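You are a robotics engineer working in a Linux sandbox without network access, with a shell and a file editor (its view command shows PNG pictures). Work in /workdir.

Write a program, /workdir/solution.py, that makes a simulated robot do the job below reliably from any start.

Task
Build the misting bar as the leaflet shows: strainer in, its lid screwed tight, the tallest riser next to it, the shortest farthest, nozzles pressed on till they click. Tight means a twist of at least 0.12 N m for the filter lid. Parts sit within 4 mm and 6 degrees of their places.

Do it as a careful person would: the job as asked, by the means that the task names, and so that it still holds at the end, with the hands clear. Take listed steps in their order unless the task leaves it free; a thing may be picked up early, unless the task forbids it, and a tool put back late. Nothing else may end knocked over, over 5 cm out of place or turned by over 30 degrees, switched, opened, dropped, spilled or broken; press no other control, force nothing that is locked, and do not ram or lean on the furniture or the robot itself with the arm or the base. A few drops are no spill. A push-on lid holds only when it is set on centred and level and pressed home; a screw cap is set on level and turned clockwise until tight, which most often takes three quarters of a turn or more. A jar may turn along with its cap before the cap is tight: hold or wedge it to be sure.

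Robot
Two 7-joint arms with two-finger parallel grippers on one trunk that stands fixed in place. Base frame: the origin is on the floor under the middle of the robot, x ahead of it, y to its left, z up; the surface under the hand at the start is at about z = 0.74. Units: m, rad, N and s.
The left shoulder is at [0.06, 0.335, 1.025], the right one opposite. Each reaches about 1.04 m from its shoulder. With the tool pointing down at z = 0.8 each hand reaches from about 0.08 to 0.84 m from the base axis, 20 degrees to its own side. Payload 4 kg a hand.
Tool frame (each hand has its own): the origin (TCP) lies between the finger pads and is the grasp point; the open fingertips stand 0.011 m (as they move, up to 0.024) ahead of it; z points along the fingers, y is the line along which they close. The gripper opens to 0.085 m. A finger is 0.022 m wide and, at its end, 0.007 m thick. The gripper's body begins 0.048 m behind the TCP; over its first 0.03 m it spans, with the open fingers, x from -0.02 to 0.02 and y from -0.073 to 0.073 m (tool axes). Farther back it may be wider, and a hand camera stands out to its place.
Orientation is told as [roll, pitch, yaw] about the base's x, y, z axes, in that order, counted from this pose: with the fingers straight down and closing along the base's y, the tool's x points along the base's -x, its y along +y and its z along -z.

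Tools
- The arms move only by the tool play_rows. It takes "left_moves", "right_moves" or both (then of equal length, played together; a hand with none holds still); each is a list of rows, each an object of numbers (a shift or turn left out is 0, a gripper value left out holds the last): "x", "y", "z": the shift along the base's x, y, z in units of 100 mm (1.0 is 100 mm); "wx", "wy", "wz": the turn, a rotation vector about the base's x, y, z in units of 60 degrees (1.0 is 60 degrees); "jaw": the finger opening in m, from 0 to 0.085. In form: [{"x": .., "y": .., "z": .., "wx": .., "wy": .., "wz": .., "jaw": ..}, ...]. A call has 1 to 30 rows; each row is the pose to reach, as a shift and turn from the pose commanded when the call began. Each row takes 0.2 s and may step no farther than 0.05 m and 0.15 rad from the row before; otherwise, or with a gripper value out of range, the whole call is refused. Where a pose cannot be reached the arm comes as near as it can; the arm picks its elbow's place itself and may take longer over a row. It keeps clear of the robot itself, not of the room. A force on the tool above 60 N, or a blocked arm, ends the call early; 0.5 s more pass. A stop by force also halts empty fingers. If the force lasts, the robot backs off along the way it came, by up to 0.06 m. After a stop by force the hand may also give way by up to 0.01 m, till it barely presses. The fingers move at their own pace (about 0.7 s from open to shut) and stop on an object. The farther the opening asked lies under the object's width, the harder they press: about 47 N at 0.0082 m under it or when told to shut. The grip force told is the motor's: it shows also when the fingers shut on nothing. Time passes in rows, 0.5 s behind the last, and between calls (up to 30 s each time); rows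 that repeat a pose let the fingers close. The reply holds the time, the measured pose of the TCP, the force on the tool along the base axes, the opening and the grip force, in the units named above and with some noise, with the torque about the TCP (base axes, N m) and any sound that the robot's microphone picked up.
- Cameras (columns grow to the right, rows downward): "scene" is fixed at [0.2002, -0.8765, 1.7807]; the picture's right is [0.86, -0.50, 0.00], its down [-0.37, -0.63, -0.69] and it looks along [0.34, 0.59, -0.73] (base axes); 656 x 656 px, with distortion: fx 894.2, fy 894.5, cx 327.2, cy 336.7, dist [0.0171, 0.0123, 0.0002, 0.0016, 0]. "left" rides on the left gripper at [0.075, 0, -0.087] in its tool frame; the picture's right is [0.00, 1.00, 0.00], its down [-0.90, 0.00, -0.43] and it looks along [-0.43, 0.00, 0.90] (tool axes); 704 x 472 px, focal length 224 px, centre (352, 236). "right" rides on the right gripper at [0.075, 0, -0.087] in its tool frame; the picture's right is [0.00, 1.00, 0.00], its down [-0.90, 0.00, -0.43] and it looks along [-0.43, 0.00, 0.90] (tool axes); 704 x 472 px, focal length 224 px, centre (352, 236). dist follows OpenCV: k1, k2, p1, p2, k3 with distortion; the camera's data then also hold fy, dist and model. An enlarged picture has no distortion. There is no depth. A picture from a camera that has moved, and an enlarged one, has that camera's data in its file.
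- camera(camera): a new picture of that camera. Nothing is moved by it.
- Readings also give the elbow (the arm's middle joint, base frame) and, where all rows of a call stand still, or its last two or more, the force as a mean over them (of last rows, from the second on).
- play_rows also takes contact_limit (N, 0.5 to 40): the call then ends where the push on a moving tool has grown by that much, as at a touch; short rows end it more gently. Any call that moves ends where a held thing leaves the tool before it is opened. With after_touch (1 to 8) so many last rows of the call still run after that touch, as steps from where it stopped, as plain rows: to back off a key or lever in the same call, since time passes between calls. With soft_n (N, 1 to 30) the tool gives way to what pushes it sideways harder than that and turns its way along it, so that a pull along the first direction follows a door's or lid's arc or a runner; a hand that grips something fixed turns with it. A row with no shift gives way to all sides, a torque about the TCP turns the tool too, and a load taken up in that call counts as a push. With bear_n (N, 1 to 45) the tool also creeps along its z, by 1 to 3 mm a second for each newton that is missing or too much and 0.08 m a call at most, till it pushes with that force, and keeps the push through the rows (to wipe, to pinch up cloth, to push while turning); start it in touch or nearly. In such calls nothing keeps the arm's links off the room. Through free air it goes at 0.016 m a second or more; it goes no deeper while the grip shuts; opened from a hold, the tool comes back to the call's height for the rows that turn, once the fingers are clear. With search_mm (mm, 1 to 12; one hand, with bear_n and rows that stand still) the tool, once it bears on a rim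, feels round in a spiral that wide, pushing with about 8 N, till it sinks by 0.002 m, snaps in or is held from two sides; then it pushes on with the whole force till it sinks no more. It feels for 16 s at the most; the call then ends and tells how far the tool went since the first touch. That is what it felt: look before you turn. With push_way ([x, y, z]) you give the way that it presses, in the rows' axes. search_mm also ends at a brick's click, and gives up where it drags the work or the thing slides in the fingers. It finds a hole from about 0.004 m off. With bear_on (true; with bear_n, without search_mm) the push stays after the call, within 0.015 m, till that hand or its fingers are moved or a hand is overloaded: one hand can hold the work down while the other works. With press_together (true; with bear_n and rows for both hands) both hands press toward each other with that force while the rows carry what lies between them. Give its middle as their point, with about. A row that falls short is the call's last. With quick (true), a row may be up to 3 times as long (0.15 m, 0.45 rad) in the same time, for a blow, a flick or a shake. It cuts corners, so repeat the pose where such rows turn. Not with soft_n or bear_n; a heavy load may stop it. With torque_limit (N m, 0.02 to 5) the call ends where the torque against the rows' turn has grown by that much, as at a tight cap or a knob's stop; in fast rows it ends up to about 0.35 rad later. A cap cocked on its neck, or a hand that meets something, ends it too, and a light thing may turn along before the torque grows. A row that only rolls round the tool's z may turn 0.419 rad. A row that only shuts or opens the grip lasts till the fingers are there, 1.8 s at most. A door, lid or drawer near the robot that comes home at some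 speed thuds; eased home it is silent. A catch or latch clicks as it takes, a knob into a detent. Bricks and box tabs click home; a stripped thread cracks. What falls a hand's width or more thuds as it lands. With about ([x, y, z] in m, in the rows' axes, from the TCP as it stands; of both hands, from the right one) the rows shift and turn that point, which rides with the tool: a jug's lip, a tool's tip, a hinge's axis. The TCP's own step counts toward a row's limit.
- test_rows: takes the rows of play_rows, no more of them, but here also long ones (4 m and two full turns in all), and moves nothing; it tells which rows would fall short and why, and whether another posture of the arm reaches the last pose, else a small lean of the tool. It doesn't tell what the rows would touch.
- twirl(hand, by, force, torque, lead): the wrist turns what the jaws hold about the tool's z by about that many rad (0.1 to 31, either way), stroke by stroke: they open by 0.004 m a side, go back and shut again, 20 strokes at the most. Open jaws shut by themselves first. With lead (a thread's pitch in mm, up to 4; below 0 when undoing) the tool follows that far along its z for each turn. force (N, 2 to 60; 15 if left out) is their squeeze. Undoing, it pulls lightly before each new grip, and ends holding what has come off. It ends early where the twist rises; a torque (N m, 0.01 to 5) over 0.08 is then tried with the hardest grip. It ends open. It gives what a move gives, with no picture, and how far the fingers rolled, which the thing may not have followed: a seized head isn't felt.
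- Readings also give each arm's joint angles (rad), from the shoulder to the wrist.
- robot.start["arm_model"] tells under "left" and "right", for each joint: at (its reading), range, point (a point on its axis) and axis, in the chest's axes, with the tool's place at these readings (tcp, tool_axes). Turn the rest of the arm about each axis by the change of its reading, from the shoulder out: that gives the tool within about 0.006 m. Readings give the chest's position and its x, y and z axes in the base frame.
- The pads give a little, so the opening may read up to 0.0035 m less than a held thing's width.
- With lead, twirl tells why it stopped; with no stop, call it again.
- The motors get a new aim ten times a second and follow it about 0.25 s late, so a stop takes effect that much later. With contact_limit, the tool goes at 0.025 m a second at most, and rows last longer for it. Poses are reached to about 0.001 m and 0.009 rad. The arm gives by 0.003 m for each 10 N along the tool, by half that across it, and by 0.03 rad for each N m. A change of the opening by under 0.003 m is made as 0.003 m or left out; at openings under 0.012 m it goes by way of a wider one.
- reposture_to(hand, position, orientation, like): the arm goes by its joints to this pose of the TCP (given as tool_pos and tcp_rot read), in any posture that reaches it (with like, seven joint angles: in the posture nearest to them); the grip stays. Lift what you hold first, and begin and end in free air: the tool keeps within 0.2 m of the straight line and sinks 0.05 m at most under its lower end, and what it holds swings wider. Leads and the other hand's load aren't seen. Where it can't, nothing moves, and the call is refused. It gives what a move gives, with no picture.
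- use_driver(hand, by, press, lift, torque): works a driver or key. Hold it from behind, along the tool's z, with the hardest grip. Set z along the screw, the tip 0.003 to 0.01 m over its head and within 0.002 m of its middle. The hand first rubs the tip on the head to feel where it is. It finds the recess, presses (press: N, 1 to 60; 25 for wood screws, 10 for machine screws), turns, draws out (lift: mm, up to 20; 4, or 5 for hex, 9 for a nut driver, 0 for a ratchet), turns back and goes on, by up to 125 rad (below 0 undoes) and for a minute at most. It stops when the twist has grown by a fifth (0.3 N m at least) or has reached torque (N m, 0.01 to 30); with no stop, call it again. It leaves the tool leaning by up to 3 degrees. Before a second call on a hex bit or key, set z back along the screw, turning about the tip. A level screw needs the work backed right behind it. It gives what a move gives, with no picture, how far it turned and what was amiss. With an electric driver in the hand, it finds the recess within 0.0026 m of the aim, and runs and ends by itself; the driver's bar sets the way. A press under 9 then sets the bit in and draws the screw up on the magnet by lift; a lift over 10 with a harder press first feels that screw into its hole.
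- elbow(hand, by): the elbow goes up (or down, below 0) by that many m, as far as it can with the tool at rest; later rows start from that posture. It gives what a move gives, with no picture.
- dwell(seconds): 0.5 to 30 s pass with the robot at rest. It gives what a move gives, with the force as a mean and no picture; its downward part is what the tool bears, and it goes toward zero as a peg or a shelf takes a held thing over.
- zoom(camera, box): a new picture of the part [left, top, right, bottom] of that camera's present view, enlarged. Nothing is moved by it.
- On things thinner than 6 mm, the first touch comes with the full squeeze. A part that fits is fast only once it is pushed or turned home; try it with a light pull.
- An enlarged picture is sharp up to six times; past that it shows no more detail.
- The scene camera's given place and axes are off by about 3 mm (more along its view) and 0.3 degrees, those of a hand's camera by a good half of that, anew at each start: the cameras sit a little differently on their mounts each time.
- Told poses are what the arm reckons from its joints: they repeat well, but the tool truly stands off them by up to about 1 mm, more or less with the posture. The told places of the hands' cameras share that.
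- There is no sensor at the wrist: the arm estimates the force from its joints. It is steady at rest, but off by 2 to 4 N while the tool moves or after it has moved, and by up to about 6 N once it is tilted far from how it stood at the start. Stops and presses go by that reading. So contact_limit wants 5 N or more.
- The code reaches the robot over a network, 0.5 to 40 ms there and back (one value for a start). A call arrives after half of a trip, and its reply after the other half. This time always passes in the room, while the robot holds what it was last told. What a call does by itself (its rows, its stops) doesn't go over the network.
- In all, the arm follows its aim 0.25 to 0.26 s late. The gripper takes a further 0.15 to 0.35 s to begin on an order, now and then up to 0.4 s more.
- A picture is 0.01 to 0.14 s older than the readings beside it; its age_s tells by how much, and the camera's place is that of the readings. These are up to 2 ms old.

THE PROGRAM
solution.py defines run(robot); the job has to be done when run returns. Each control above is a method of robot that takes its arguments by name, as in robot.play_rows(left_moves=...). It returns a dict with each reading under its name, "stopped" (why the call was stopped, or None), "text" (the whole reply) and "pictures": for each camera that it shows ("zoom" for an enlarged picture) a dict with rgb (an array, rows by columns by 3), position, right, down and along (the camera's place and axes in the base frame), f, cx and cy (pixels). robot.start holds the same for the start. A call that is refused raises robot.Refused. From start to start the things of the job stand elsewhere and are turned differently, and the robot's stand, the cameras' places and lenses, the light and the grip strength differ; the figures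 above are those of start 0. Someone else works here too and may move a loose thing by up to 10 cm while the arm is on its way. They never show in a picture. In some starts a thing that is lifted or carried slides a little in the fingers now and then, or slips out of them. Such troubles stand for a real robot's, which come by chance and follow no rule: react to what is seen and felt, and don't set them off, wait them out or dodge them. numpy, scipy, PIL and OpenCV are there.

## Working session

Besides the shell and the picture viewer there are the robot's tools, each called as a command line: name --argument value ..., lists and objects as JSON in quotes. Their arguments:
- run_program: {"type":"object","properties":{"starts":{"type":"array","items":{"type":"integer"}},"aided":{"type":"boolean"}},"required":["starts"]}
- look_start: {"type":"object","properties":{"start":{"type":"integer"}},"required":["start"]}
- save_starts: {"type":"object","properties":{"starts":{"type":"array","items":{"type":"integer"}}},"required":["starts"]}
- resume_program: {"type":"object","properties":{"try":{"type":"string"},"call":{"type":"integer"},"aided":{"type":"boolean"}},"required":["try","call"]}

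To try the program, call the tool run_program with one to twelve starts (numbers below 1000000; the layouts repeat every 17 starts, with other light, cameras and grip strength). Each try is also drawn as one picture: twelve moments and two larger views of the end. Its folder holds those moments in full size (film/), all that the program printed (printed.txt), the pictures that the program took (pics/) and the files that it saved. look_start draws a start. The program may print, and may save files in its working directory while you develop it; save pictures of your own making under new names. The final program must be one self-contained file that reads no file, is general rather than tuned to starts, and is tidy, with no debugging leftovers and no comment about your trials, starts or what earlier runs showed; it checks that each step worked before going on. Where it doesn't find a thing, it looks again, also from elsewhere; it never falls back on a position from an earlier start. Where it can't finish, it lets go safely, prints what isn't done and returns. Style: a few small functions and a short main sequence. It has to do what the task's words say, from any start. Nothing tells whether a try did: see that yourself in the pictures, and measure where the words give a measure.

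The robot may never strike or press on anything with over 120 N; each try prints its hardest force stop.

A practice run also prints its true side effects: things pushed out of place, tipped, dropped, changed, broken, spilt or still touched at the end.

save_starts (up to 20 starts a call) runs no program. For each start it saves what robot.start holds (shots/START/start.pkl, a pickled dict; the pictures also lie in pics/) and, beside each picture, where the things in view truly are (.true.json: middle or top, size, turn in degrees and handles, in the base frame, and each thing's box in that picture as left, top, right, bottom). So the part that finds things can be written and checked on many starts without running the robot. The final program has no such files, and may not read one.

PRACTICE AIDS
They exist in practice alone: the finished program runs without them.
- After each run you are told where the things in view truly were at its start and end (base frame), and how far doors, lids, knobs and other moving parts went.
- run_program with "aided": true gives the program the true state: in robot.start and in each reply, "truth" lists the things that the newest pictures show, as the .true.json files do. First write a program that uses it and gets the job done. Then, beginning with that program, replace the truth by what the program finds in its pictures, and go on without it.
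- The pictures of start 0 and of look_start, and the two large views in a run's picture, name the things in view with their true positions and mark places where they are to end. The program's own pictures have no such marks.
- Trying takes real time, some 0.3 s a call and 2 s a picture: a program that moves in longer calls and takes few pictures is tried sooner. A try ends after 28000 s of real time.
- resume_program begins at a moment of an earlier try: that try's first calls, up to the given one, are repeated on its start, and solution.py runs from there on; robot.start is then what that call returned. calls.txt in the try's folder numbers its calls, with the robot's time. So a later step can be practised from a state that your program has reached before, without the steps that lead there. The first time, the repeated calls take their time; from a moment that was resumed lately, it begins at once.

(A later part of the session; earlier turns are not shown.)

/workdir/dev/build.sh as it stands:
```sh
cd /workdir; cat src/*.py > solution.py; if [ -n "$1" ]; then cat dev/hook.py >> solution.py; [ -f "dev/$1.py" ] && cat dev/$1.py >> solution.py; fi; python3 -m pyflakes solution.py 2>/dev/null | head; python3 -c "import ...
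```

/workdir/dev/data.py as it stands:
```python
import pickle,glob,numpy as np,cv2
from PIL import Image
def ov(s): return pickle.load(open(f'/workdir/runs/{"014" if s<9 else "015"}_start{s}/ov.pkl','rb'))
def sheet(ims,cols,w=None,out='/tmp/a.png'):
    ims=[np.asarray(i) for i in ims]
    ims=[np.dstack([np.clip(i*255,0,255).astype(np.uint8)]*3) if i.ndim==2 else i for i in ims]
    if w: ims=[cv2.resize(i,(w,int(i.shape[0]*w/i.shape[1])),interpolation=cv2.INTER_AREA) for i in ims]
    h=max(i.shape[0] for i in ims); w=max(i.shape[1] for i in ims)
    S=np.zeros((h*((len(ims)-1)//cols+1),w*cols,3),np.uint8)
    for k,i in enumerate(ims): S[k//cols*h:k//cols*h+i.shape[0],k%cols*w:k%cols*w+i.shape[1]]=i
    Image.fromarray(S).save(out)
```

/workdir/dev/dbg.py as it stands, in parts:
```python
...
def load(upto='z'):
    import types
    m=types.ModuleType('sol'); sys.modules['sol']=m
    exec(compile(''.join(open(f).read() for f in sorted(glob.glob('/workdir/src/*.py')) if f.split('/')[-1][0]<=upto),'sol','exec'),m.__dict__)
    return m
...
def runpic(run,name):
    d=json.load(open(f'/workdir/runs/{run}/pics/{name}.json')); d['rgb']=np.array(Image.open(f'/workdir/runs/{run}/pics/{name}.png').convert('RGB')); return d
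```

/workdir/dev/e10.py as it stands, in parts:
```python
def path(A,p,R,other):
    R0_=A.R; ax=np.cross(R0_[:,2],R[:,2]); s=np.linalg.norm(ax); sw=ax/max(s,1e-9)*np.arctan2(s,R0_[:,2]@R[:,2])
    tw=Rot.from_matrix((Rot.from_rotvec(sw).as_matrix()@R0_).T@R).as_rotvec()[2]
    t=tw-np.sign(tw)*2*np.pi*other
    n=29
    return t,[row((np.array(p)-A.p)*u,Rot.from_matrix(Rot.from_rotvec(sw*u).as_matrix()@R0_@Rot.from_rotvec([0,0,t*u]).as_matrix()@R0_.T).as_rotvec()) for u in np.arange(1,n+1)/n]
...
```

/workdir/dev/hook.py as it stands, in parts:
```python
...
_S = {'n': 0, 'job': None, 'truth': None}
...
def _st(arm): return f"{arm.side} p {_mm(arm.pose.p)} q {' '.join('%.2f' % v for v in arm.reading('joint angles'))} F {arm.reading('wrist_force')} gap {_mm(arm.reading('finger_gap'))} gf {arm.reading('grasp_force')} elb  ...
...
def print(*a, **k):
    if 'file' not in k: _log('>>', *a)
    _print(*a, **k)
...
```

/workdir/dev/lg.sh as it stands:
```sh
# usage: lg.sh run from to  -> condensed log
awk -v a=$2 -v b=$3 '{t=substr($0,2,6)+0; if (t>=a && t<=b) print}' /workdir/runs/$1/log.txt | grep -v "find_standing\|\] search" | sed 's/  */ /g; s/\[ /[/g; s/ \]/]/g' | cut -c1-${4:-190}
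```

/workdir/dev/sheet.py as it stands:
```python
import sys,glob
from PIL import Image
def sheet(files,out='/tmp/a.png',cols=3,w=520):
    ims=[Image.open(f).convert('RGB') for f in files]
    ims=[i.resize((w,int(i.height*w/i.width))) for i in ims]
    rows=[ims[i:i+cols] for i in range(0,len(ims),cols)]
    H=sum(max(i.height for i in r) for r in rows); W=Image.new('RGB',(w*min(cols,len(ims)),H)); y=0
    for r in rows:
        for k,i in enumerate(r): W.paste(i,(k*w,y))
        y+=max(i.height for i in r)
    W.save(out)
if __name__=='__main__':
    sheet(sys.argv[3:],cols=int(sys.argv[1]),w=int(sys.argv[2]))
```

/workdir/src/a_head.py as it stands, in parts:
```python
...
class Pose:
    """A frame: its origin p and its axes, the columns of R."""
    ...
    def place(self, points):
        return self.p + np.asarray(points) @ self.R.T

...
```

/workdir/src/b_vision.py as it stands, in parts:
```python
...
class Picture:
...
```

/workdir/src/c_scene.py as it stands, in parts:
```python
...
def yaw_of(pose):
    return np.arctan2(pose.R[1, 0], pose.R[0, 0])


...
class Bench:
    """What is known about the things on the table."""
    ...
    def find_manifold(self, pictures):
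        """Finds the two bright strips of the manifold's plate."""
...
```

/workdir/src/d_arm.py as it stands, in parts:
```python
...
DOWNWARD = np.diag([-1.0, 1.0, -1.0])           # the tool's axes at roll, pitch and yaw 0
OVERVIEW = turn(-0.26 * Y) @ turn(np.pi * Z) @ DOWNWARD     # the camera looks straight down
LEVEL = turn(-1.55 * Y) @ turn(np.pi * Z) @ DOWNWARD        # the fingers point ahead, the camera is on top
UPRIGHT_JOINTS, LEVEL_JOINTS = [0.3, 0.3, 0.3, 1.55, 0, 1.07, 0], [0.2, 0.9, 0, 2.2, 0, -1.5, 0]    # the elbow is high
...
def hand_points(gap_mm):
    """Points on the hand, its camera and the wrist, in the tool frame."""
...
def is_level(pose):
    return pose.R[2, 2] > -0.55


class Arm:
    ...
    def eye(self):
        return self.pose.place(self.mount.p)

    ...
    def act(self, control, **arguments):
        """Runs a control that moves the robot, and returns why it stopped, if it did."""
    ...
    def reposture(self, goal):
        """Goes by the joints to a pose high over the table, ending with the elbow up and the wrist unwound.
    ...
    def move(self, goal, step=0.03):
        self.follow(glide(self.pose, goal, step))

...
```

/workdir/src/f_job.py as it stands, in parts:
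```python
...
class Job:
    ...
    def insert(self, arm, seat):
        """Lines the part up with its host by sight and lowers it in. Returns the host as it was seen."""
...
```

View /workdir/runs/037_start16/film.png

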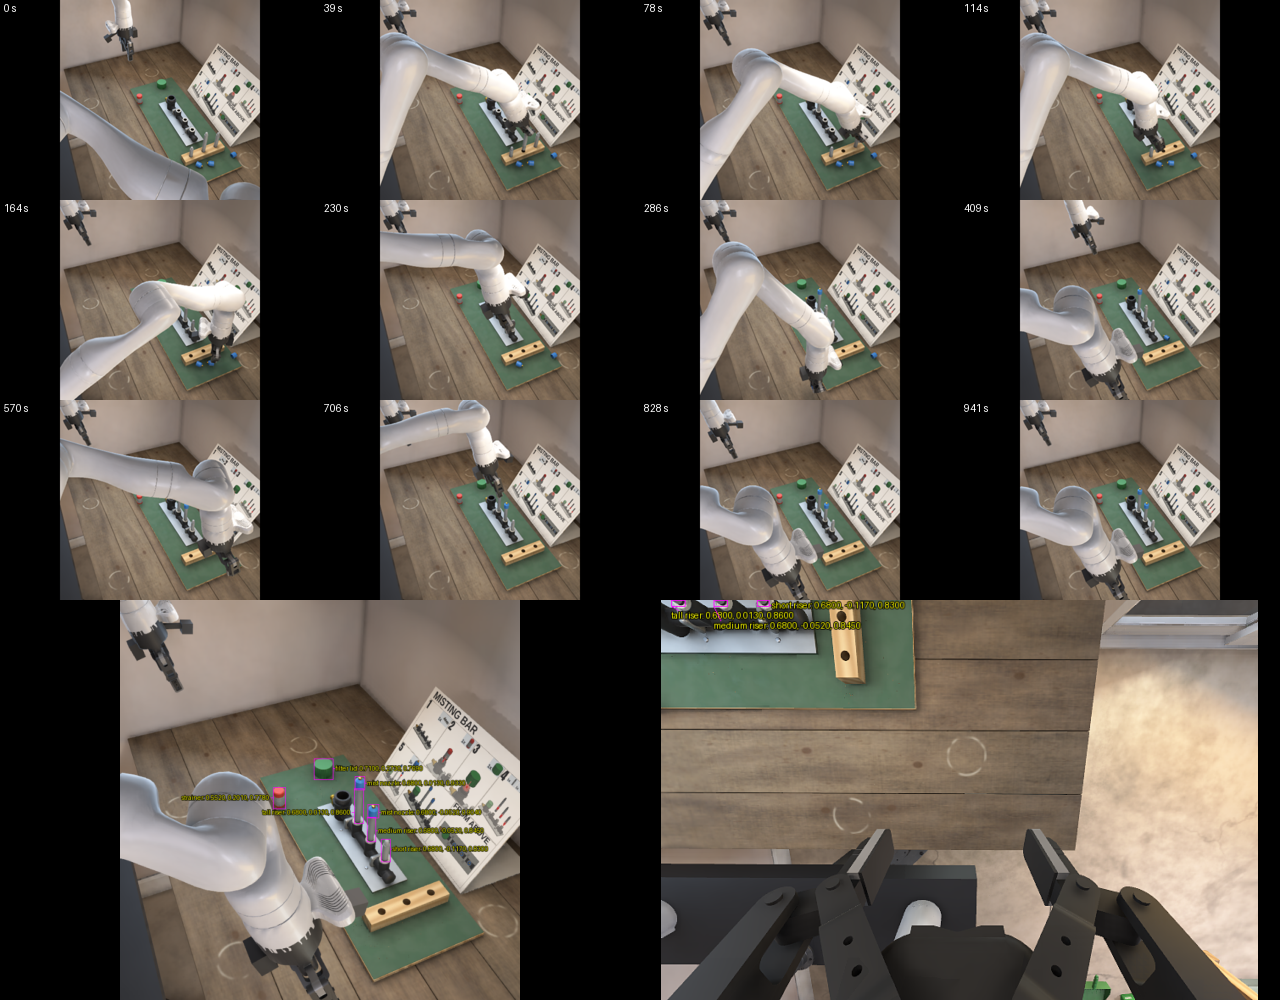

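```bash
cd /workdir && sh dev/lg.sh 037_start16 430 610 170 | grep -v "sits\|measure_held\|lowered\|insert" | head -30; echo;  grep ">>" runs/037_start2/log.txt | cut -c1-130
```

```text
[431.8] took True right p [509.6 -147.5 800.2] q 0.71 0.75 0.51 1.72 -0.48 0.80 -0.47 F [-0.2 0.7 0.2] gap 20.4 gf 45.9 elb [284. -147. 1330.] opening 35.8 tool tilt 0 be
[436.1] act play_rows None right p [550.4 -259.4 1049.4] q 0.58 0.29 0.56 1.57 -0.16 1.06 0.01 F [-1.1 1. 0.5] gap 40.5 gf 0.1 elb [167. -267. 1427.] : thud
[436.1] >> Trying again: DROPPED nozzle at [560. -259. 1035.]
[441.5] inspect
[452.1] install nozzle on the medium riser
[459.4] fit#81 look_at nozzle 0.76 foot [741.5 -162.5 761.9] tilt 90.0 err [-2.2 -1.3 -1.1] tilt 89
[472.8] fit#82 look_at nozzle 0.75 foot [742.6 -161.8 761.9] tilt 90.0 err [-1.3 -0.7 -1.1] tilt 89
[477.0] feel short 1.2 lat [-0.1 -0.9] F [-0.5 0.4 0.8] 
[480.0] took True right p [742.3 -148.7 814.1] q 0.47 1.12 0.60 0.83 -0.56 1.19 0.07 F [-1.3 0.5 0.4] gap 27.9 gf 44.9 elb [402. -163. 1205.] opening 48.2 tool tilt 7 bet
[480.0] set_down right
[490.7] feel short 3.1 lat [-1.2 -0.7] F [-0.6 0. 1.4] stop
[498.8] fit#83 look_at nozzle 0.71 foot [481.7 -322.4 749.9] tilt 90.0 err [-0.7 -1.2 -1.1] tilt 86
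[505.6] fit#84 look_at nozzle 0.71 foot [481.6 -322.3 749.9] tilt 90.0 err [-0.8 -1.1 -1.1] tilt 86
[509.6] feel short 0.9 lat [-0.8 0.4] F [-0.9 1.4 0.] 
[512.6] took True right p [489.6 -319.5 801.9] q 0.39 0.67 0.54 1.91 -0.51 0.70 0.68 F [0.6 1.7 0.] gap 20.7 gf 44.1 elb [306. -236. 1353.] opening 35.8 tool tilt 0 beta 
[525.2] act reposture_to None right p [639.7 -259.4 1049.3] q 0.13 0.62 -0.15 2.41 -0.26 -1.46 0.12 F [-4.7 0.1 0.7] gap 20.7 gf 44.5 elb [304. -303. 1367.] 
[529.5] presented heading 0 right p [583.4 48.3 945.1] q 0.81 1.06 -0.37 1.87 -0.93 -1.70 0.37 F [-5.2 -1.5 1.7] gap 20.7 gf 44.9 elb [318. -70. 1232.]
[549.6] act play_rows None right p [663.8 -51.5 897.7] q 0.57 1.10 -0.25 1.95 -0.68 -1.58 0.24 F [-4.5 0.2 16.1] gap 20.7 gf 45.1 elb [378. -132. 1217.] : snap
[549.6] pushed [663.8 -51.5 897.7] F [-4.5 0.2 16.1] from 1.7 click True 0.2/7 0.4/8 0.8/9 1.1/12 1.7/14 2.2/14 5.0/14
[553.3] install nozzle on the short riser
[564.9] act reposture_to None right p [549.9 -259.7 1049.7] q 0.38 0.27 0.28 1.57 -0.05 1.05 -0.09 F [-0.9 0. 0.6] gap 32.0 gf 0.1 elb [167. -293. 1430.] 
[599.6] >> Trying again: no nozzle is in sight
[599.6] inspect
[605.8] install nozzle on the short riser

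[ 210.1] >> Trying again: the nozzle is no longer where it was
[ 427.2] >> Trying again: DROPPED nozzle at [ 527. -192.  886.]
[ 483.4] >> Trying again: DROPPED nozzle at [707. -88. 960.]
[ 549.4] >> Trying again: the medium riser is not where it was
[ 623.7] >> Trying again: DROPPED nozzle at [712. -82. 950.]
[ 753.9] >> Trying again: no hand can get at the nozzle
[ 790.8] >> Trying again: no hand can get at the nozzle
[ 829.7] >> Trying again: no hand can get at the nozzle
[ 870.3] >> Trying again: no hand can get at the nozzle
[ 972.7] >> Trying again: the nozzle is not to be seen in its seat
[1020.2] >> Trying again: the left arm is blocked
[1115.7] >> The misting bar is built.
```

```bash
cd /workdir
cat dev/dbg.py | head -30; cat > dev/fk.py <<'E'
import pickle, numpy as np, sys
from scipy.spatial.transform import Rotation as Ro
from scipy.optimize import least_squares
sys.path.insert(0,'/workdir/dev')
S=pickle.load(open('/workdir/shots/0/start.pkl','rb'))
def fk(side,q):
    m=S['arm_model'][side]; J=m['joints']; R=np.eye(3); p=np.zeros(3)
    for j,a in zip(J,q):
        r=Ro.from_rotvec(np.array(j['axis'])*(a-j['at'])).as_matrix(); c=np.array(j['point'])
        p=p+R@(c-r@c); R=R@r
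    return p+R@np.array(m['tcp'])+S['chest position'], R@np.array(m['tool_axes']).T
if __name__=='__main__':
    m=S['arm_model']['right']; print(m.keys()); print({k:v for k,v in m.items() if k!='joints'}); print([j['range'] for j in m['joints']])
    print(fk('right',[0.14,0.62,-0.14,2.40,-0.26,-1.45,0.11]))
E
python3 dev/fk.py
```

```text
import sys,pickle,glob,json,time,numpy as np,cv2
from PIL import Image
sys.path.insert(0,'/workdir/dev')
from data import ov,sheet
np.set_printoptions(precision=3,suppress=True,linewidth=200)
def load(upto='z'):
    import types
    m=types.ModuleType('sol'); sys.modules['sol']=m
    exec(compile(''.join(open(f).read() for f in sorted(glob.glob('/workdir/src/*.py')) if f.split('/')[-1][0]<=upto),'sol','exec'),m.__dict__)
    return m
def overlay(S,pic,parts,crop=None,k=1,size=None):
    im=pic.rgb.astype(np.uint8).copy()
    if k!=1: im=cv2.resize(im,None,fx=k,fy=k,interpolation=cv2.INTER_CUBIC)
    U=[]
    for p in parts:
        u=pic.project(S.outline(p,pic)[0])*k; U.append(u)
        for a in u: cv2.circle(im,(int(a[0]),int(a[1])),1,(255,255,0),-1)
    if crop:
        u=np.vstack(U); c=(u.min(0)+u.max(0))/2; h=(u.max(0)-u.min(0)).max()/2*crop
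        im=cv2.getRectSubPix(im,(int(2*h),int(2*h)),(float(c[0]),float(c[1])))
    if size: im=cv2.resize(im,(size,int(size*im.shape[0]/im.shape[1])),interpolation=cv2.INTER_AREA)
    return im
def label(im,t): cv2.putText(im,t,(2,12),0,.42,(255,255,255),1,cv2.LINE_AA); return im
def runpic(run,name):
    d=json.load(open(f'/workdir/runs/{run}/pics/{name}.json')); d['rgb']=np.array(Image.open(f'/workdir/runs/{run}/pics/{name}.png').convert('RGB')); return d
dict_keys(['at', 'range', 'point', 'axis', 'slides', 'tcp', 'tool_axes'])
{'at': [-0.33877, 0.51086, -0.94038, 1.45037, 0.41329, 1.38823, 2.52759], 'range': [[-3.05433, 3.05433], [-2.19911, 2.19911], [-3.05433, 3.05433], [0.03491, 2.53073], [-3.05433, 3.05433], [-2.04204, 2.04204], [-3.05433, 3.05433]], 'point': [[0.06, -0.33, -0.1284], [0.0582, -0.3351, 0.0], [0.1531, -0.3753, 0.1835], [0.2472, -0.4044, 0.3695], [0.4116, -0.2812, 0.3343], [0.4966, -0.2209, 0.3151], [0.4966, -0.2208, 0.1476]], 'axis': [[0.0, 0.0, 1.0], [0.3323, 0.9432, 0.0], [-0.4612, 0.1625, -0.8723], [-0.4687, 0.7901, 0.395], [-0.8034, -0.5672, 0.1813], [-0.5768, 0.8169, -0.0001], [-0.0003, -0.0001, 1.0]], 'slides': [False, False, False, False, False, False, False], 'tcp': [0.4966, -0.2207, 0.0056], 'tool_axes': [[-1.0, -0.0007, -0.0003], [-0.0007, 1.0, 0.0001], [0.0003, 0.0001, -1.0]]}Traceback (most recent call last):
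  File "/workdir/dev/fk.py", line 13, in <module>
    m=S['arm_model']['right']; print(m.keys()); print({k:v for k,v in m.items() if k!='joints'}); print([j['range'] for j in m['joints']])
                                                                                                                             ~^^^^^^^^^^
KeyError: 'joints'
```

```bash
cd /workdir && cat > dev/fk.py <<'E'
import pickle, numpy as np, sys
from scipy.spatial.transform import Rotation as Ro
from scipy.optimize import least_squares
sys.path.insert(0,'/workdir/dev')
np.set_printoptions(precision=3,suppress=True,linewidth=200)
S=pickle.load(open('/workdir/shots/0/start.pkl','rb'))
def fk(side,q):
    m=S['arm_model'][side]; R=np.eye(3); p=np.zeros(3)
    for at,c,ax,a in zip(m['at'],m['point'],m['axis'],q):
        r=Ro.from_rotvec(np.array(ax)*(a-at)).as_matrix(); c=np.array(c)
        p=p+R@(c-r@c); R=R@r
    return p+R@np.array(m['tcp'])+S['chest position'], R@np.array(m['tool_axes']).T
def ik(side,p,R,like):
    def f(q):
        a,b=fk(side,q); return np.r_[(a-p)*100,Ro.from_matrix(b@R.T).as_rotvec()*30,(q-like)*.1]
    return least_squares(f,like).x
if __name__=='__main__':
    from dbg import load
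    M=load('d')
    for side,s in (('right',-1),):
      for (xu,zu),(xl,zl),y in [((.55,1.05),(.64,1.05),.26),((.55,.89),(.66,.89),.26),((.55,.89),(.66,.89),.30),((.52,.90),(.66,.88),.28),((.60,.90),(.66,.88),.28),((.48,.90),(.64,.88),.28)]:
        a=ik(side,np.array([xu,y*s,zu]),M.OVERVIEW,np.array([.3,.4,.3,1.7,0,.8,0])); b=ik(side,np.array([xl,y*s,zl]),M.LEVEL,np.array([.2,1.1,0,2.2,0,-1.8,0]))
        P=[fk(side,a+(b-a)*u) for u in np.linspace(0,1,11)]
        pts=np.vstack([M.Pose(*p).place(M.hand_points(20)) for p in P]); T=np.array([p[0] for p in P])
        print(xu,zu,xl,zl,y,'q',a.round(2),b.round(2),'\n   tcp min',T.min(0),'max',T.max(0),'hand min',pts.min(0),'max',pts.max(0))
E
python3 dev/fk.py
```

```text
0.55 1.05 0.64 1.05 0.26 q [ 0.37  0.27  0.27  1.57 -0.05  1.05 -0.1 ] [ 0.21  0.62 -0.05  2.41 -0.25 -1.44  0.06] 
   tcp min [ 0.55  -0.26   0.976] max [ 0.686 -0.22   1.05 ] hand min [ 0.299 -0.333  0.951] max [ 0.713 -0.152  1.388]
0.55 0.89 0.66 0.89 0.26 q [ 0.33  0.46  0.22  1.87 -0.12  0.57 -0.05] [ 0.18  1.15 -0.06  2.27 -0.22 -1.83 -0.  ] 
   tcp min [ 0.55  -0.26   0.824] max [ 0.693 -0.246  0.89 ] hand min [ 0.319 -0.333  0.8  ] max [ 0.72  -0.173  1.228]
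0.55 0.89 0.66 0.89 0.3 q [ 0.22  0.45  0.2   1.88 -0.14  0.56  0.06] [ 0.1   1.15  0.01  2.29 -0.1  -1.84 -0.04] 
   tcp min [ 0.55  -0.312  0.824] max [ 0.694 -0.3    0.89 ] hand min [ 0.319 -0.382  0.8  ] max [ 0.721 -0.227  1.228]
0.52 0.9 0.66 0.88 0.28 q [ 0.3   0.38  0.23  1.96 -0.11  0.56 -0.01] [ 0.14  1.18 -0.03  2.27 -0.16 -1.85 -0.02] 
   tcp min [ 0.52 -0.28  0.83] max [ 0.689 -0.274  0.9  ] hand min [ 0.319 -0.353  0.806] max [ 0.716 -0.201  1.238]
0.6 0.9 0.66 0.88 0.28 q [ 0.25  0.53  0.21  1.69 -0.14  0.67  0.02] [ 0.14  1.18 -0.03  2.27 -0.16 -1.85 -0.02] 
   tcp min [ 0.6   -0.28   0.811] max [ 0.715 -0.28   0.9  ] hand min [ 0.319 -0.353  0.787] max [ 0.742 -0.205  1.238]
0.48 0.9 0.64 0.88 0.28 q [ 0.34  0.3   0.24  2.08 -0.09  0.51 -0.04] [ 0.15  1.2  -0.04  2.32 -0.17 -1.93 -0.03] 
   tcp min [ 0.48  -0.28   0.833] max [ 0.665 -0.27   0.9  ] hand min [ 0.299 -0.353  0.809] max [ 0.692 -0.197  1.238]
```

```bash
cd /workdir && cat > dev/x1.py <<'E'
def run(robot):
    job = Job(robot); _S['job'] = job; arm = job.right
    a, b = Pose(np.array([0.52, -0.42, 0.90]), OVERVIEW), Pose(np.array([0.66, -0.42, 0.88]), LEVEL)
    arm.reposture(Pose(a.p + .15 * Z, OVERVIEW)); arm.move(a)
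    for goal in (b, a, b):
        t = arm.readings['clock']
        try: arm.act("reposture_to", hand=arm.side, position=goal.p.tolist(), orientation=Rotation.from_matrix(goal.R @ DOWNWARD).as_euler("xyz").tolist(), like=LEVEL_JOINTS if is_level(goal) else UPRIGHT_JOINTS)
        except Trouble as e: print(e)
        print(t, arm.readings['clock'], _st(arm))
    print(arm.readings['text'][:200])
E
sh dev/build.sh x1
```

```text
1495 solution.py
```

run_program --starts '[0]' --aided true

```text
start 0: the program ran to its end; ended at 32 s after 7 calls; force stops 0; side effects: none; picture: runs/038_start0/film.png
truly, at the start (base frame, m): strainer middle [0.568, 0.234, 0.778], turned -95.0 degrees; tall riser middle [0.63, -0.267, 0.827], turned -90.0 degrees; medium riser middle [0.69, -0.267, 0.812], turned -90.0 degrees; short riser middle [0.57, -0.267, 0.797], turned -90.0 degrees; filter lid middle [0.748, 0.211, 0.769], turned -97.0 degrees; mist nozzle middle [0.559, -0.342, 0.762], turned 116.0 degrees; mist nozzle middle [0.645, -0.319, 0.762], turned -79.0 degrees; mist nozzle middle [0.685, -0.408, 0.75], turned -82.0 degrees; mist manifold middle [0.63, -0.05, 0.789], turned -90.0 degrees; green potting board middle [0.62, -0.052, 0.76], turned -90.0 degrees
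truly, at the end (base frame, m): strainer middle [0.568, 0.234, 0.778], turned -95.0 degrees; tall riser middle [0.63, -0.267, 0.827], turned -90.0 degrees; medium riser middle [0.69, -0.267, 0.812], turned -90.0 degrees; short riser middle [0.57, -0.267, 0.797], turned -90.0 degrees; filter lid middle [0.748, 0.211, 0.769], turned -97.0 degrees; mist nozzle middle [0.559, -0.342, 0.762], turned 116.0 degrees; mist nozzle middle [0.645, -0.319, 0.762], turned -79.0 degrees; mist nozzle middle [0.685, -0.408, 0.75], turned -82.0 degrees; green potting board middle [0.62, -0.052, 0.76], turned -90.0 degrees; mist manifold middle [0.63, -0.05, 0.789], turned -90.0 degrees; misting bar leaflet middle [0.874, -0.048, 0.873], turned -92.0 degrees
8.8 16.5 right p [ 660.1 -419.4  879.3] q -0.15 1.18 0.19 2.24 0.24 -1.85 -0.11 F [ 1.9 -2.5 -0.6] gap 85.3 gf 0.0 elb [ 444. -394. 1186.]
16.5 24.2 right p [ 519.9 -420.   900.2] q -0.09 0.39 0.20 1.94 -0.26 0.58 0.47 F [ 0.7 -1.1 -0.8] gap 85.3 gf 0.1 elb [ 221. -350. 1413.]
24.2 31.9 right p [ 660.1 -419.9  879.4] q -0.15 1.17 0.18 2.25 0.23 -1.85 -0.10 F [ 2.9 -1.7 -1.3] gap 85.3 gf 0.1 elb [ 443. -395. 1187.]
clock: 31.9
left_tool_pos: [0.441, 0.1292, 1.055]
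left_tcp_rot: [0.0, 0.0, 0.0]
left_wrist_force: [0.3, -0.6, 1.2]
left_ft_torque: [0.13, 0.0, -0.04]
left_finger_gap: 0.0853
left_grasp_force: 0.2
left
```

```bash
cd /workdir && ls runs/038_start0/film; python3 dev/sheet.py 4 330 runs/038_start0/film/0[3-9]*.png runs/038_start0/film/10*.png
```

```text
00_0s.png
01_0s.png
02_7s.png
03_7s.png
04_16s.png
05_16s.png
06_24s.png
07_24s.png
08_32s.png
09_32s.png
10_32s.png
11_32s.png
```

View /tmp/a.png

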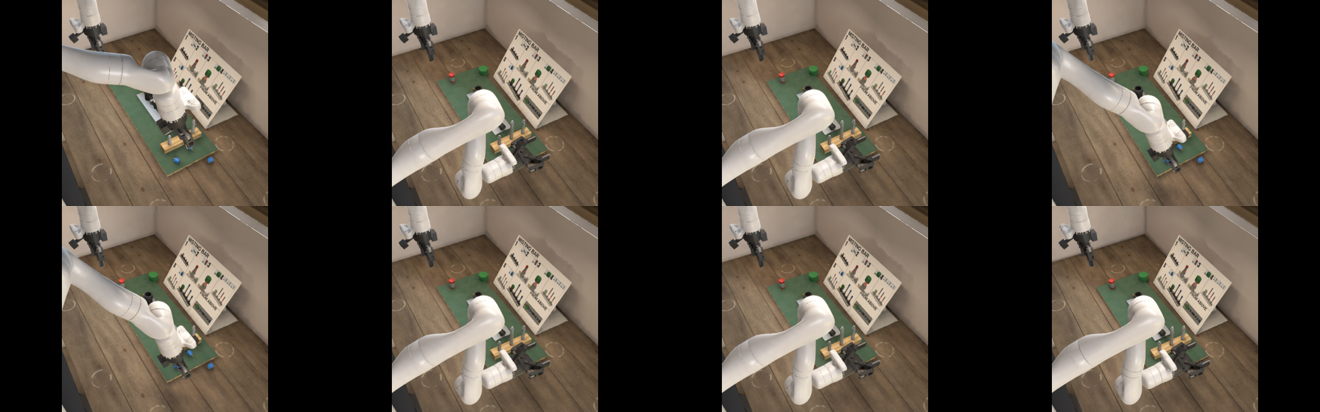

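```bash
cd /workdir && sh dev/lg.sh 037_start2 483 560 170 | grep -v "sits" | head -22; echo ...; sh dev/lg.sh 037_start2 715 1030 185 | grep -v "sits .* True\|unreachable\|inspect\|install" | head -60
```

```text
[483.4] act play_rows None right p [695.8 -100.5 955.7] q -0.03 0.97 -0.07 1.94 0.81 -1.37 -0.13 F [0. -3.4 -0.4] gap 40.5 gf 0.0 elb [408. -346. 1262.] : thud
[483.4] >> Trying again: DROPPED nozzle at [707. -88. 960.]
[489.6] inspect
[500.3] act reposture_to None right p [549.8 -260.4 1050.] q 0.39 0.27 0.30 1.57 -0.07 1.06 -0.08 F [0.7 -0.5 -1.2] gap 51.7 gf 0.0 elb [168. -292. 1430.] 
[509.3] install nozzle on the medium riser
[516.4] fit#88 look_at nozzle 0.83 foot [435.1 -37.2 749.9] tilt 90.0 err [3.4 1.8 -1.1] tilt 88
[516.4] fit#89 look_at nozzle 0.76 foot [739.5 -147.7 761.9] tilt 90.0 err [5.4 2.4 -1.1] tilt 88
[516.4] fit#90 look_at nozzle 0.77 foot [739.5 -147.7 761.9] tilt 90.0 err [5.4 2.4 -1.1] tilt 88
[527.0] fit#91 look_at nozzle 0.77 foot [432.7 -42.5 749.9] tilt 90.0 err [1. -3.5 -1.1] tilt 88
[531.1] feel short 1.1 lat [-0.5 -0.9] F [2.2 -0.8 0.4] 
[534.2] took True right p [431.7 -51.6 802.8] q 1.07 0.75 0.66 1.79 -0.61 0.82 -1.67 F [0.2 -0.5 -0.9] gap 20.7 gf 40.3 elb [206. -79. 1330.] opening 35.9 tool tilt 0 bet
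[546.8] act reposture_to None right p [640.3 -260.5 1049.9] q 0.14 0.62 -0.13 2.41 -0.25 -1.45 0.10 F [1.1 -0.5 -0.7] gap 20.7 gf 39.5 elb [303. -301. 1367.] 
[549.4] fit#92 measure_held nozzle 0.83 foot [709.9 -145.8 936.4] tilt 1.1 err [-1.3 -3. 3.4] tilt 1
[549.4] presented heading 50 right p [700.3 -156.3 945.5] q -0.15 1.02 -0.02 1.84 1.04 -1.42 -0.24 F [-0.2 -3.1 0.1] gap 20.7 gf 39.6 elb [413. -391. 1246.]
[549.4] fit#93 insert medium riser 0.24 foot [681.8 -20.1 777.6] tilt 0.0 err [1.7 -68.1 -11.4] tilt 0
[549.4] >> Trying again: the medium riser is not where it was
[549.4] set_down right
...
[719.7] pushed [673.8 37. 903.] F [-0.2 -3.5 30.] from 1.3 click False 0.1/7 0.3/9 0.8/10 2.2/11 2.2/12 2.5/14 2.7/17 2.9/19 3.2/20 3.4/22 3.6/24 3.8/26 6.4/26 6.3/29
[720.7] fit#120 measure_held nozzle 0.79 foot [680.3 44.7 895.2] tilt 3.8 err [-1.2 -3. 4.2] tilt 3
[723.9] press 
[731.0] feel short 9.6 lat [0.1 0.5] F [0.5 -3.4 2.8] stop
[738.4] act play_rows None right p [676.8 39.1 928.3] q 0.24 1.05 -0.18 1.90 0.46 -1.31 0.04 F [-0.1 -3.6 20.1] gap 0.0 gf 30.5 elb [415. -249. 1236.] : snap
[738.4] pushed [676.8 39.1 928.3] F [-0.1 -3.6 20.1] from 0.0 click True 0.1/4 0.2/6 0.4/7 0.2/9 0.5/10 0.5/12 0.5/15 0.6/17 0.8/17 1.6/20
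[752.2] act reposture_to None right p [550.4 -260.1 1050.3] q 0.37 0.27 0.28 1.57 -0.05 1.05 -0.09 F [1.3 0. -1.2] gap 0.0 gf 30.4 elb [167. -294. 1430.] 
[753.9] fit#122 look_at nozzle 0.76 foot [820.5 25.9 740.] tilt 0.0 err [5.5 1.9 0.] tilt 0
[753.9] >> Trying again: no hand can get at the nozzle
[753.9] sits nozzle on the tall riser False 0.00 [695.7 125.5 917.2] err [15.7 12.5 -1.8] tilt 0
[753.9] sits tall riser in its port False 0.00 [686. 115.5 789.] err [6. 2.5 0.] tilt 0
[790.8] fit#128 look_at nozzle 0.76 foot [820.8 25.7 740.] tilt 0.0 err [5.8 1.7 0.] tilt 0
[790.8] >> Trying again: no hand can get at the nozzle
[790.8] sits nozzle on the tall riser False 0.00 [695.8 125.4 917.2] err [15.8 12.4 -1.8] tilt 0
[790.8] sits tall riser in its port False 0.00 [686. 115.5 789.] err [6. 2.5 0.] tilt 0
[829.7] fit#134 look_at nozzle 0.74 foot [820.5 27.6 740.] tilt 0.0 err [5.5 3.6 0.] tilt 0
[829.7] fit#135 look_at nozzle 0.77 foot [820.5 27.7 740.] tilt 0.0 err [5.5 3.7 0.] tilt 0
[829.7] >> Trying again: no hand can get at the nozzle
[854.6] sits nozzle on the tall riser False 0.00 [695.8 125.5 917.2] err [15.8 12.5 -1.8] tilt 0
[854.6] sits tall riser in its port False 0.00 [686. 115.5 789.] err [6. 2.5 0.] tilt 0
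[870.3] fit#141 look_at nozzle 0.75 foot [820.4 27.6 740.] tilt 0.0 err [5.4 3.6 0.] tilt 0
[870.3] fit#142 look_at nozzle 0.79 foot [820.4 27.7 740.] tilt 0.0 err [5.4 3.7 0.] tilt 0
[870.3] >> Trying again: no hand can get at the nozzle
[895.3] sits nozzle on the tall riser False 0.00 [695.8 125.5 917.2] err [15.8 12.5 -1.8] tilt 0
[895.3] sits tall riser in its port False 0.00 [686. 115.5 789.] err [6. 2.5 0.] tilt 0
[913.3] fit#148 look_at nozzle 0.66 foot [820.1 23.9 740.] tilt 0.0 err [5.1 -0.1 0.] tilt 0
[932.5] fit#149 look_at nozzle 0.73 foot [817.6 22.9 740.] tilt 0.0 err [2.6 -1.1 0.] tilt 0
[936.7] feel short 2.2 lat [0.3 0.5] F [-1.2 -0.3 2.6] 
[939.6] took True right p [810.7 22.3 803.2] q 0.59 1.28 0.41 0.52 -0.22 0.97 -0.42 F [2. -0.8 -2.1] gap 20.3 gf 40.1 elb [397. -109. 1145.] opening 35.9 tool tilt 25 beta 25
[943.3] fit#150 measure_held nozzle 0.74 foot [628.2 -48.9 911.2] tilt 0.6 err [3.1 1.1 5.2] tilt 0
[943.3] presented heading 30 right p [621.3 -52.1 934.4] q 0.54 0.57 0.16 1.55 -0.23 0.60 0.26 F [0.5 -0.7 -1.3] gap 20.3 gf 39.8 elb [259. -217. 1378.]
[943.3] fit#151 insert short riser 0.79 foot [682.3 -16.4 791.8] tilt 0.1 err [2.3 0.7 2.8] tilt 0
[944.7] fit#152 insert short riser 0.79 foot [682.3 -16.4 792.5] tilt 0.1 err [2.2 0.6 3.5] tilt 0
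[944.7] fit#153 measure_held nozzle 0.78 foot [682.1 -16.2 908.2] tilt 0.7 err [3.1 0.7 5.2] tilt 0
[950.7] lowered depth -1.0 lat [1. 0.5] F [0.5 -2.3 4.] k 1.000
[952.6] fit#154 measure_held nozzle 0.77 foot [681.8 -16.1 909.8] tilt 0.9 err [3. 0.7 4.8] tilt 1
[960.7] lowered depth 5.4 lat [2. 1.6] F [0.9 -1. 6.] k 1.007
[968.9] act play_rows None right p [677.2 -18.9 886.1] q 0.54 0.77 0.16 1.35 -0.25 0.61 0.26 F [0.8 -1.4 22.4] gap 20.3 gf 39.7 elb [314. -185. 1327.] : snap
[968.9] pushed [677.2 -18.9 886.1] F [0.8 -1.4 22.4] from 0.7 click True 0.2/8 0.3/9 0.5/11 0.9/14 1.1/16 1.4/17 1.6/20 2.1/21 2.4/22 2.7/24 6.9/22
[972.7] sits nozzle on the short riser False 0.80 [682.3 -16.7 865.] err [2.4 0.3 6.] tilt 1
[972.7] >> Trying again: the nozzle is not to be seen in its seat
[978.2] sits nozzle on the tall riser False 0.00 [695.7 125.5 917.2] err [15.7 12.5 -1.8] tilt 0
[978.2] sits tall riser in its port False 0.00 [686. 115.5 789.] err [6. 2.5 0.] tilt 0
[986.3] press 
[995.0] act reposture_to None left p [639.6 259.7 1049.9] q 0.14 0.62 -0.14 2.41 -0.27 -1.45 0.11 F [4.5 -0.3 2.2] gap 85.1 gf 0.2 elb [302. 300. 1368.] 
[1004.9] feel short 8.2 lat [0.1 -0.4] F [5.8 0.5 3.5] stop
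[1020.2] act play_rows stopped in row 1 (left hand): the arm was blocked; the commanded pose is now the measured one left p [671.6 -18.9 898.] q 0.67 1.16 -0.27 1.75 -0.75 -1.56 0.34 F 
[1020.2] >> Trying again: the left arm is blocked
```

```bash
cd /workdir && sh dev/lg.sh 037_start2 972 1120 260 | grep -v "sits .* True\|unreachable\|inspect\|install" | head -24; ls runs/037_start2/f0{92,93}* runs/037_start2/f15[5-9]*; python3 dev/sheet.py 6 220 runs/037_start2/f09[23]* runs/037_start2/f15[5-8]*; tail -3 runs/037_start2/printed.txt
```

```text
[972.7] sits nozzle on the short riser False 0.80 [682.3 -16.7 865.] err [2.4 0.3 6.] tilt 1
[972.7] >> Trying again: the nozzle is not to be seen in its seat
[978.2] sits nozzle on the tall riser False 0.00 [695.7 125.5 917.2] err [15.7 12.5 -1.8] tilt 0
[978.2] sits tall riser in its port False 0.00 [686. 115.5 789.] err [6. 2.5 0.] tilt 0
[986.3] press 
[995.0] act reposture_to None left p [639.6 259.7 1049.9] q 0.14 0.62 -0.14 2.41 -0.27 -1.45 0.11 F [4.5 -0.3 2.2] gap 85.1 gf 0.2 elb [302. 300. 1368.] 
[1004.9] feel short 8.2 lat [0.1 -0.4] F [5.8 0.5 3.5] stop
[1020.2] act play_rows stopped in row 1 (left hand): the arm was blocked; the commanded pose is now the measured one left p [671.6 -18.9 898.] q 0.67 1.16 -0.27 1.75 -0.75 -1.56 0.34 F [4.5 0.6 4.3] gap 0.0 gf 30.2 elb [365. 94. 1193.] 
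[1020.2] >> Trying again: the left arm is blocked
[1032.4] act reposture_to None left p [549.9 260.3 1049.5] q 0.35 0.27 0.25 1.58 -0.04 1.04 -0.10 F [2.2 0.6 1.1] gap 0.0 gf 31.3 elb [167. 296. 1430.] 
[1039.3] sits nozzle on the tall riser False 0.00 [695.7 125.5 917.2] err [15.7 12.5 -1.8] tilt 0
[1039.3] sits tall riser in its port False 0.00 [686. 115.5 789.] err [6. 2.5 0.] tilt 0
[1048.6] press 
[1057.5] act reposture_to None left p [639.6 260.2 1049.8] q 0.13 0.62 -0.15 2.41 -0.26 -1.46 0.11 F [4.1 -0.4 1.8] gap 85.1 gf 0.0 elb [303. 303. 1367.] 
[1067.7] feel short 7.7 lat [1.4 -0.] F [3.6 -1. 4.8] stop
[1081.8] pushed [671.8 -18.6 897.1] F [4.1 0.1 43.4] from 2.9 click False -0.2/3 -0.2/6 0.1/8 0.5/10 0.2/12 0.3/14 0.4/16 0.4/18 0.4/20 0.4/22 0.7/24 0.8/26 0.8/29 0.5/30 0.5/32 0.6/34 0.8/36 0.7/38 0.8/40
[1095.3] act reposture_to None left p [550.2 260.3 1049.8] q 0.33 0.27 0.22 1.57 -0.03 1.05 -0.12 F [0.3 1.5 -0.1] gap 0.0 gf 29.5 elb [168. 299. 1430.] 
[1102.2] sits nozzle on the tall riser False 0.00 [695.8 125.5 917.2] err [15.8 12.5 -1.8] tilt 0
[1102.2] sits tall riser in its port False 0.00 [686. 115.5 789.] err [6. 2.5 0.] tilt 0
[1115.7] >> The misting bar is built.
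[1115.7] cpu 208.022039198
runs/037_start2/f092_measure_hel.jpg
runs/037_start2/f093_insert.jpg
runs/037_start2/f155_sits.jpg
runs/037_start2/f156_sits.jpg
runs/037_start2/f157_sits.jpg
runs/037_start2/f158_sits.jpg
runs/037_start2/f159_sits.jpg
Trying again: the nozzle is not to be seen in its seat
Trying again: the left arm is blocked
The misting bar is built.
```

View /tmp/a.png

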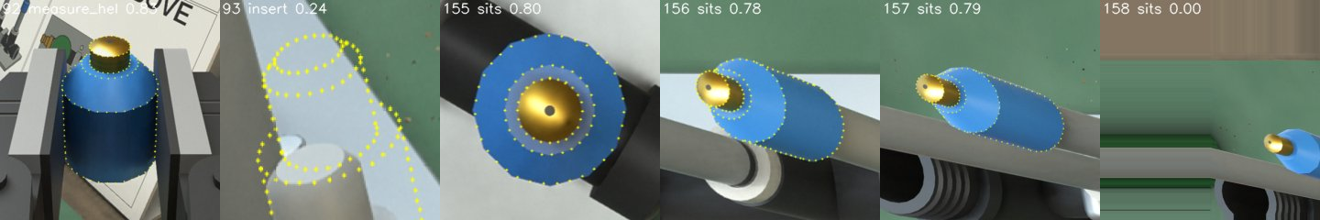

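```bash
cd /workdir && cat > dev/t_man.py <<'E'
import sys; sys.path.insert(0,'/workdir/dev')
from dbg import *
import os
S=load('c')
def trial(run, verbose=True):
    names=sorted((f.split('/')[-1][:-5] for f in glob.glob(f'/workdir/runs/{run}/pics/*.json') if 'zoom' not in f and 'scene' not in f and 'true' not in f), key=lambda n:int(n.split('_')[0]))
    pics=[(n,S.Picture(runpic(run,n))) for n in names]
    pics=[(n,p) for n,p in pics if p.axes[2][2]<-.98]
    b=S.Bench([p for n,p in pics[:2]]); m0=b.manifold; out=[]
    for n,p in pics[2:]:
        b.manifold=m0; b.find_manifold([p]); d=(b.manifold.p-m0.p)*1e3
        if abs(d).max()>7: out.append(f"{n} eye {p.eye[:2].round(2)} d {d[:2].round()} yaw {np.degrees(S.yaw_of(b.manifold)-S.yaw_of(m0)):.0f}")
    print(run,m0.p,len(pics),out)
for r in sys.argv[1:]: trial(r)
E
python3 dev/t_man.py 037_start2 037_start8 037_start11 037_start16 037_start15 037_start18 | cut -c1-900; cat runs/03[2-7]*/log.txt | grep "pushed.*click True" | awk '{m=0; for(i=1;i<=NF;i++) if ($i ~ /\//) {split($i,a,"/"); if (a[2]>m) m=a[2]} print m}' | sort -n | uniq -c | tr '\n' ';'
```

```text
037_start2 [0.684 0.098 0.754] 45 ['428_right eye [ 0.63 -0.42] d [  2. -64.] yaw 0']
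037_start8 [ 0.68  -0.002  0.754] 100 []
037_start11 [ 0.682 -0.004  0.754] 95 ['009_right eye [ 0.6  -0.26] d [0. 8.] yaw 0', '019_right eye [ 0.6  -0.26] d [0. 8.] yaw 0', '064_right eye [ 0.6  -0.26] d [0. 8.] yaw 0', '107_right eye [ 0.6  -0.26] d [0. 8.] yaw 0', '148_right eye [ 0.6  -0.26] d [0. 8.] yaw 0', '170_right eye [ 0.6  -0.26] d [0. 8.] yaw 0', '187_right eye [ 0.6  -0.26] d [0. 8.] yaw 0', '227_right eye [ 0.63 -0.42] d [ 0. 12.] yaw 0', '250_right eye [ 0.6  -0.26] d [0. 8.] yaw 0', '266_right eye [ 0.63 -0.42] d [ 0. 12.] yaw 0', '290_right eye [ 0.6  -0.26] d [0. 8.] yaw 0', '368_right eye [ 0.6  -0.26] d [0. 8.] yaw 0', '390_right eye [ 0.6  -0.26] d [0. 8.] yaw 0', '400_right eye [ 0.6  -0.26] d [0. 8.] yaw 0', '404_right eye [ 0.6  -0.26] d [0. 8.] yaw 0', '455_right eye [ 0.6  -0.26] d [0. 8.] yaw 0', '459_right eye [ 0.63 -0.42] d [ 0. 12.] yaw 0', '465_right eye [ 0.43 -0.3 ] d [2. 8.] yaw 0', '485_righ
037_start16 [ 0.684 -0.006  0.754] 92 []
037_start15 [ 0.632 -0.056  0.754] 20 []
037_start18 [ 0.68  -0.002  0.754] 20 []
      1 13;      1 14;      1 15;      3 17;      2 18;      5 19;      4 20;      1 21;      5 22;      4 23;      3 24;      4 25;      3 26;      1 27;      2 28;      1 30;      1 34;
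```

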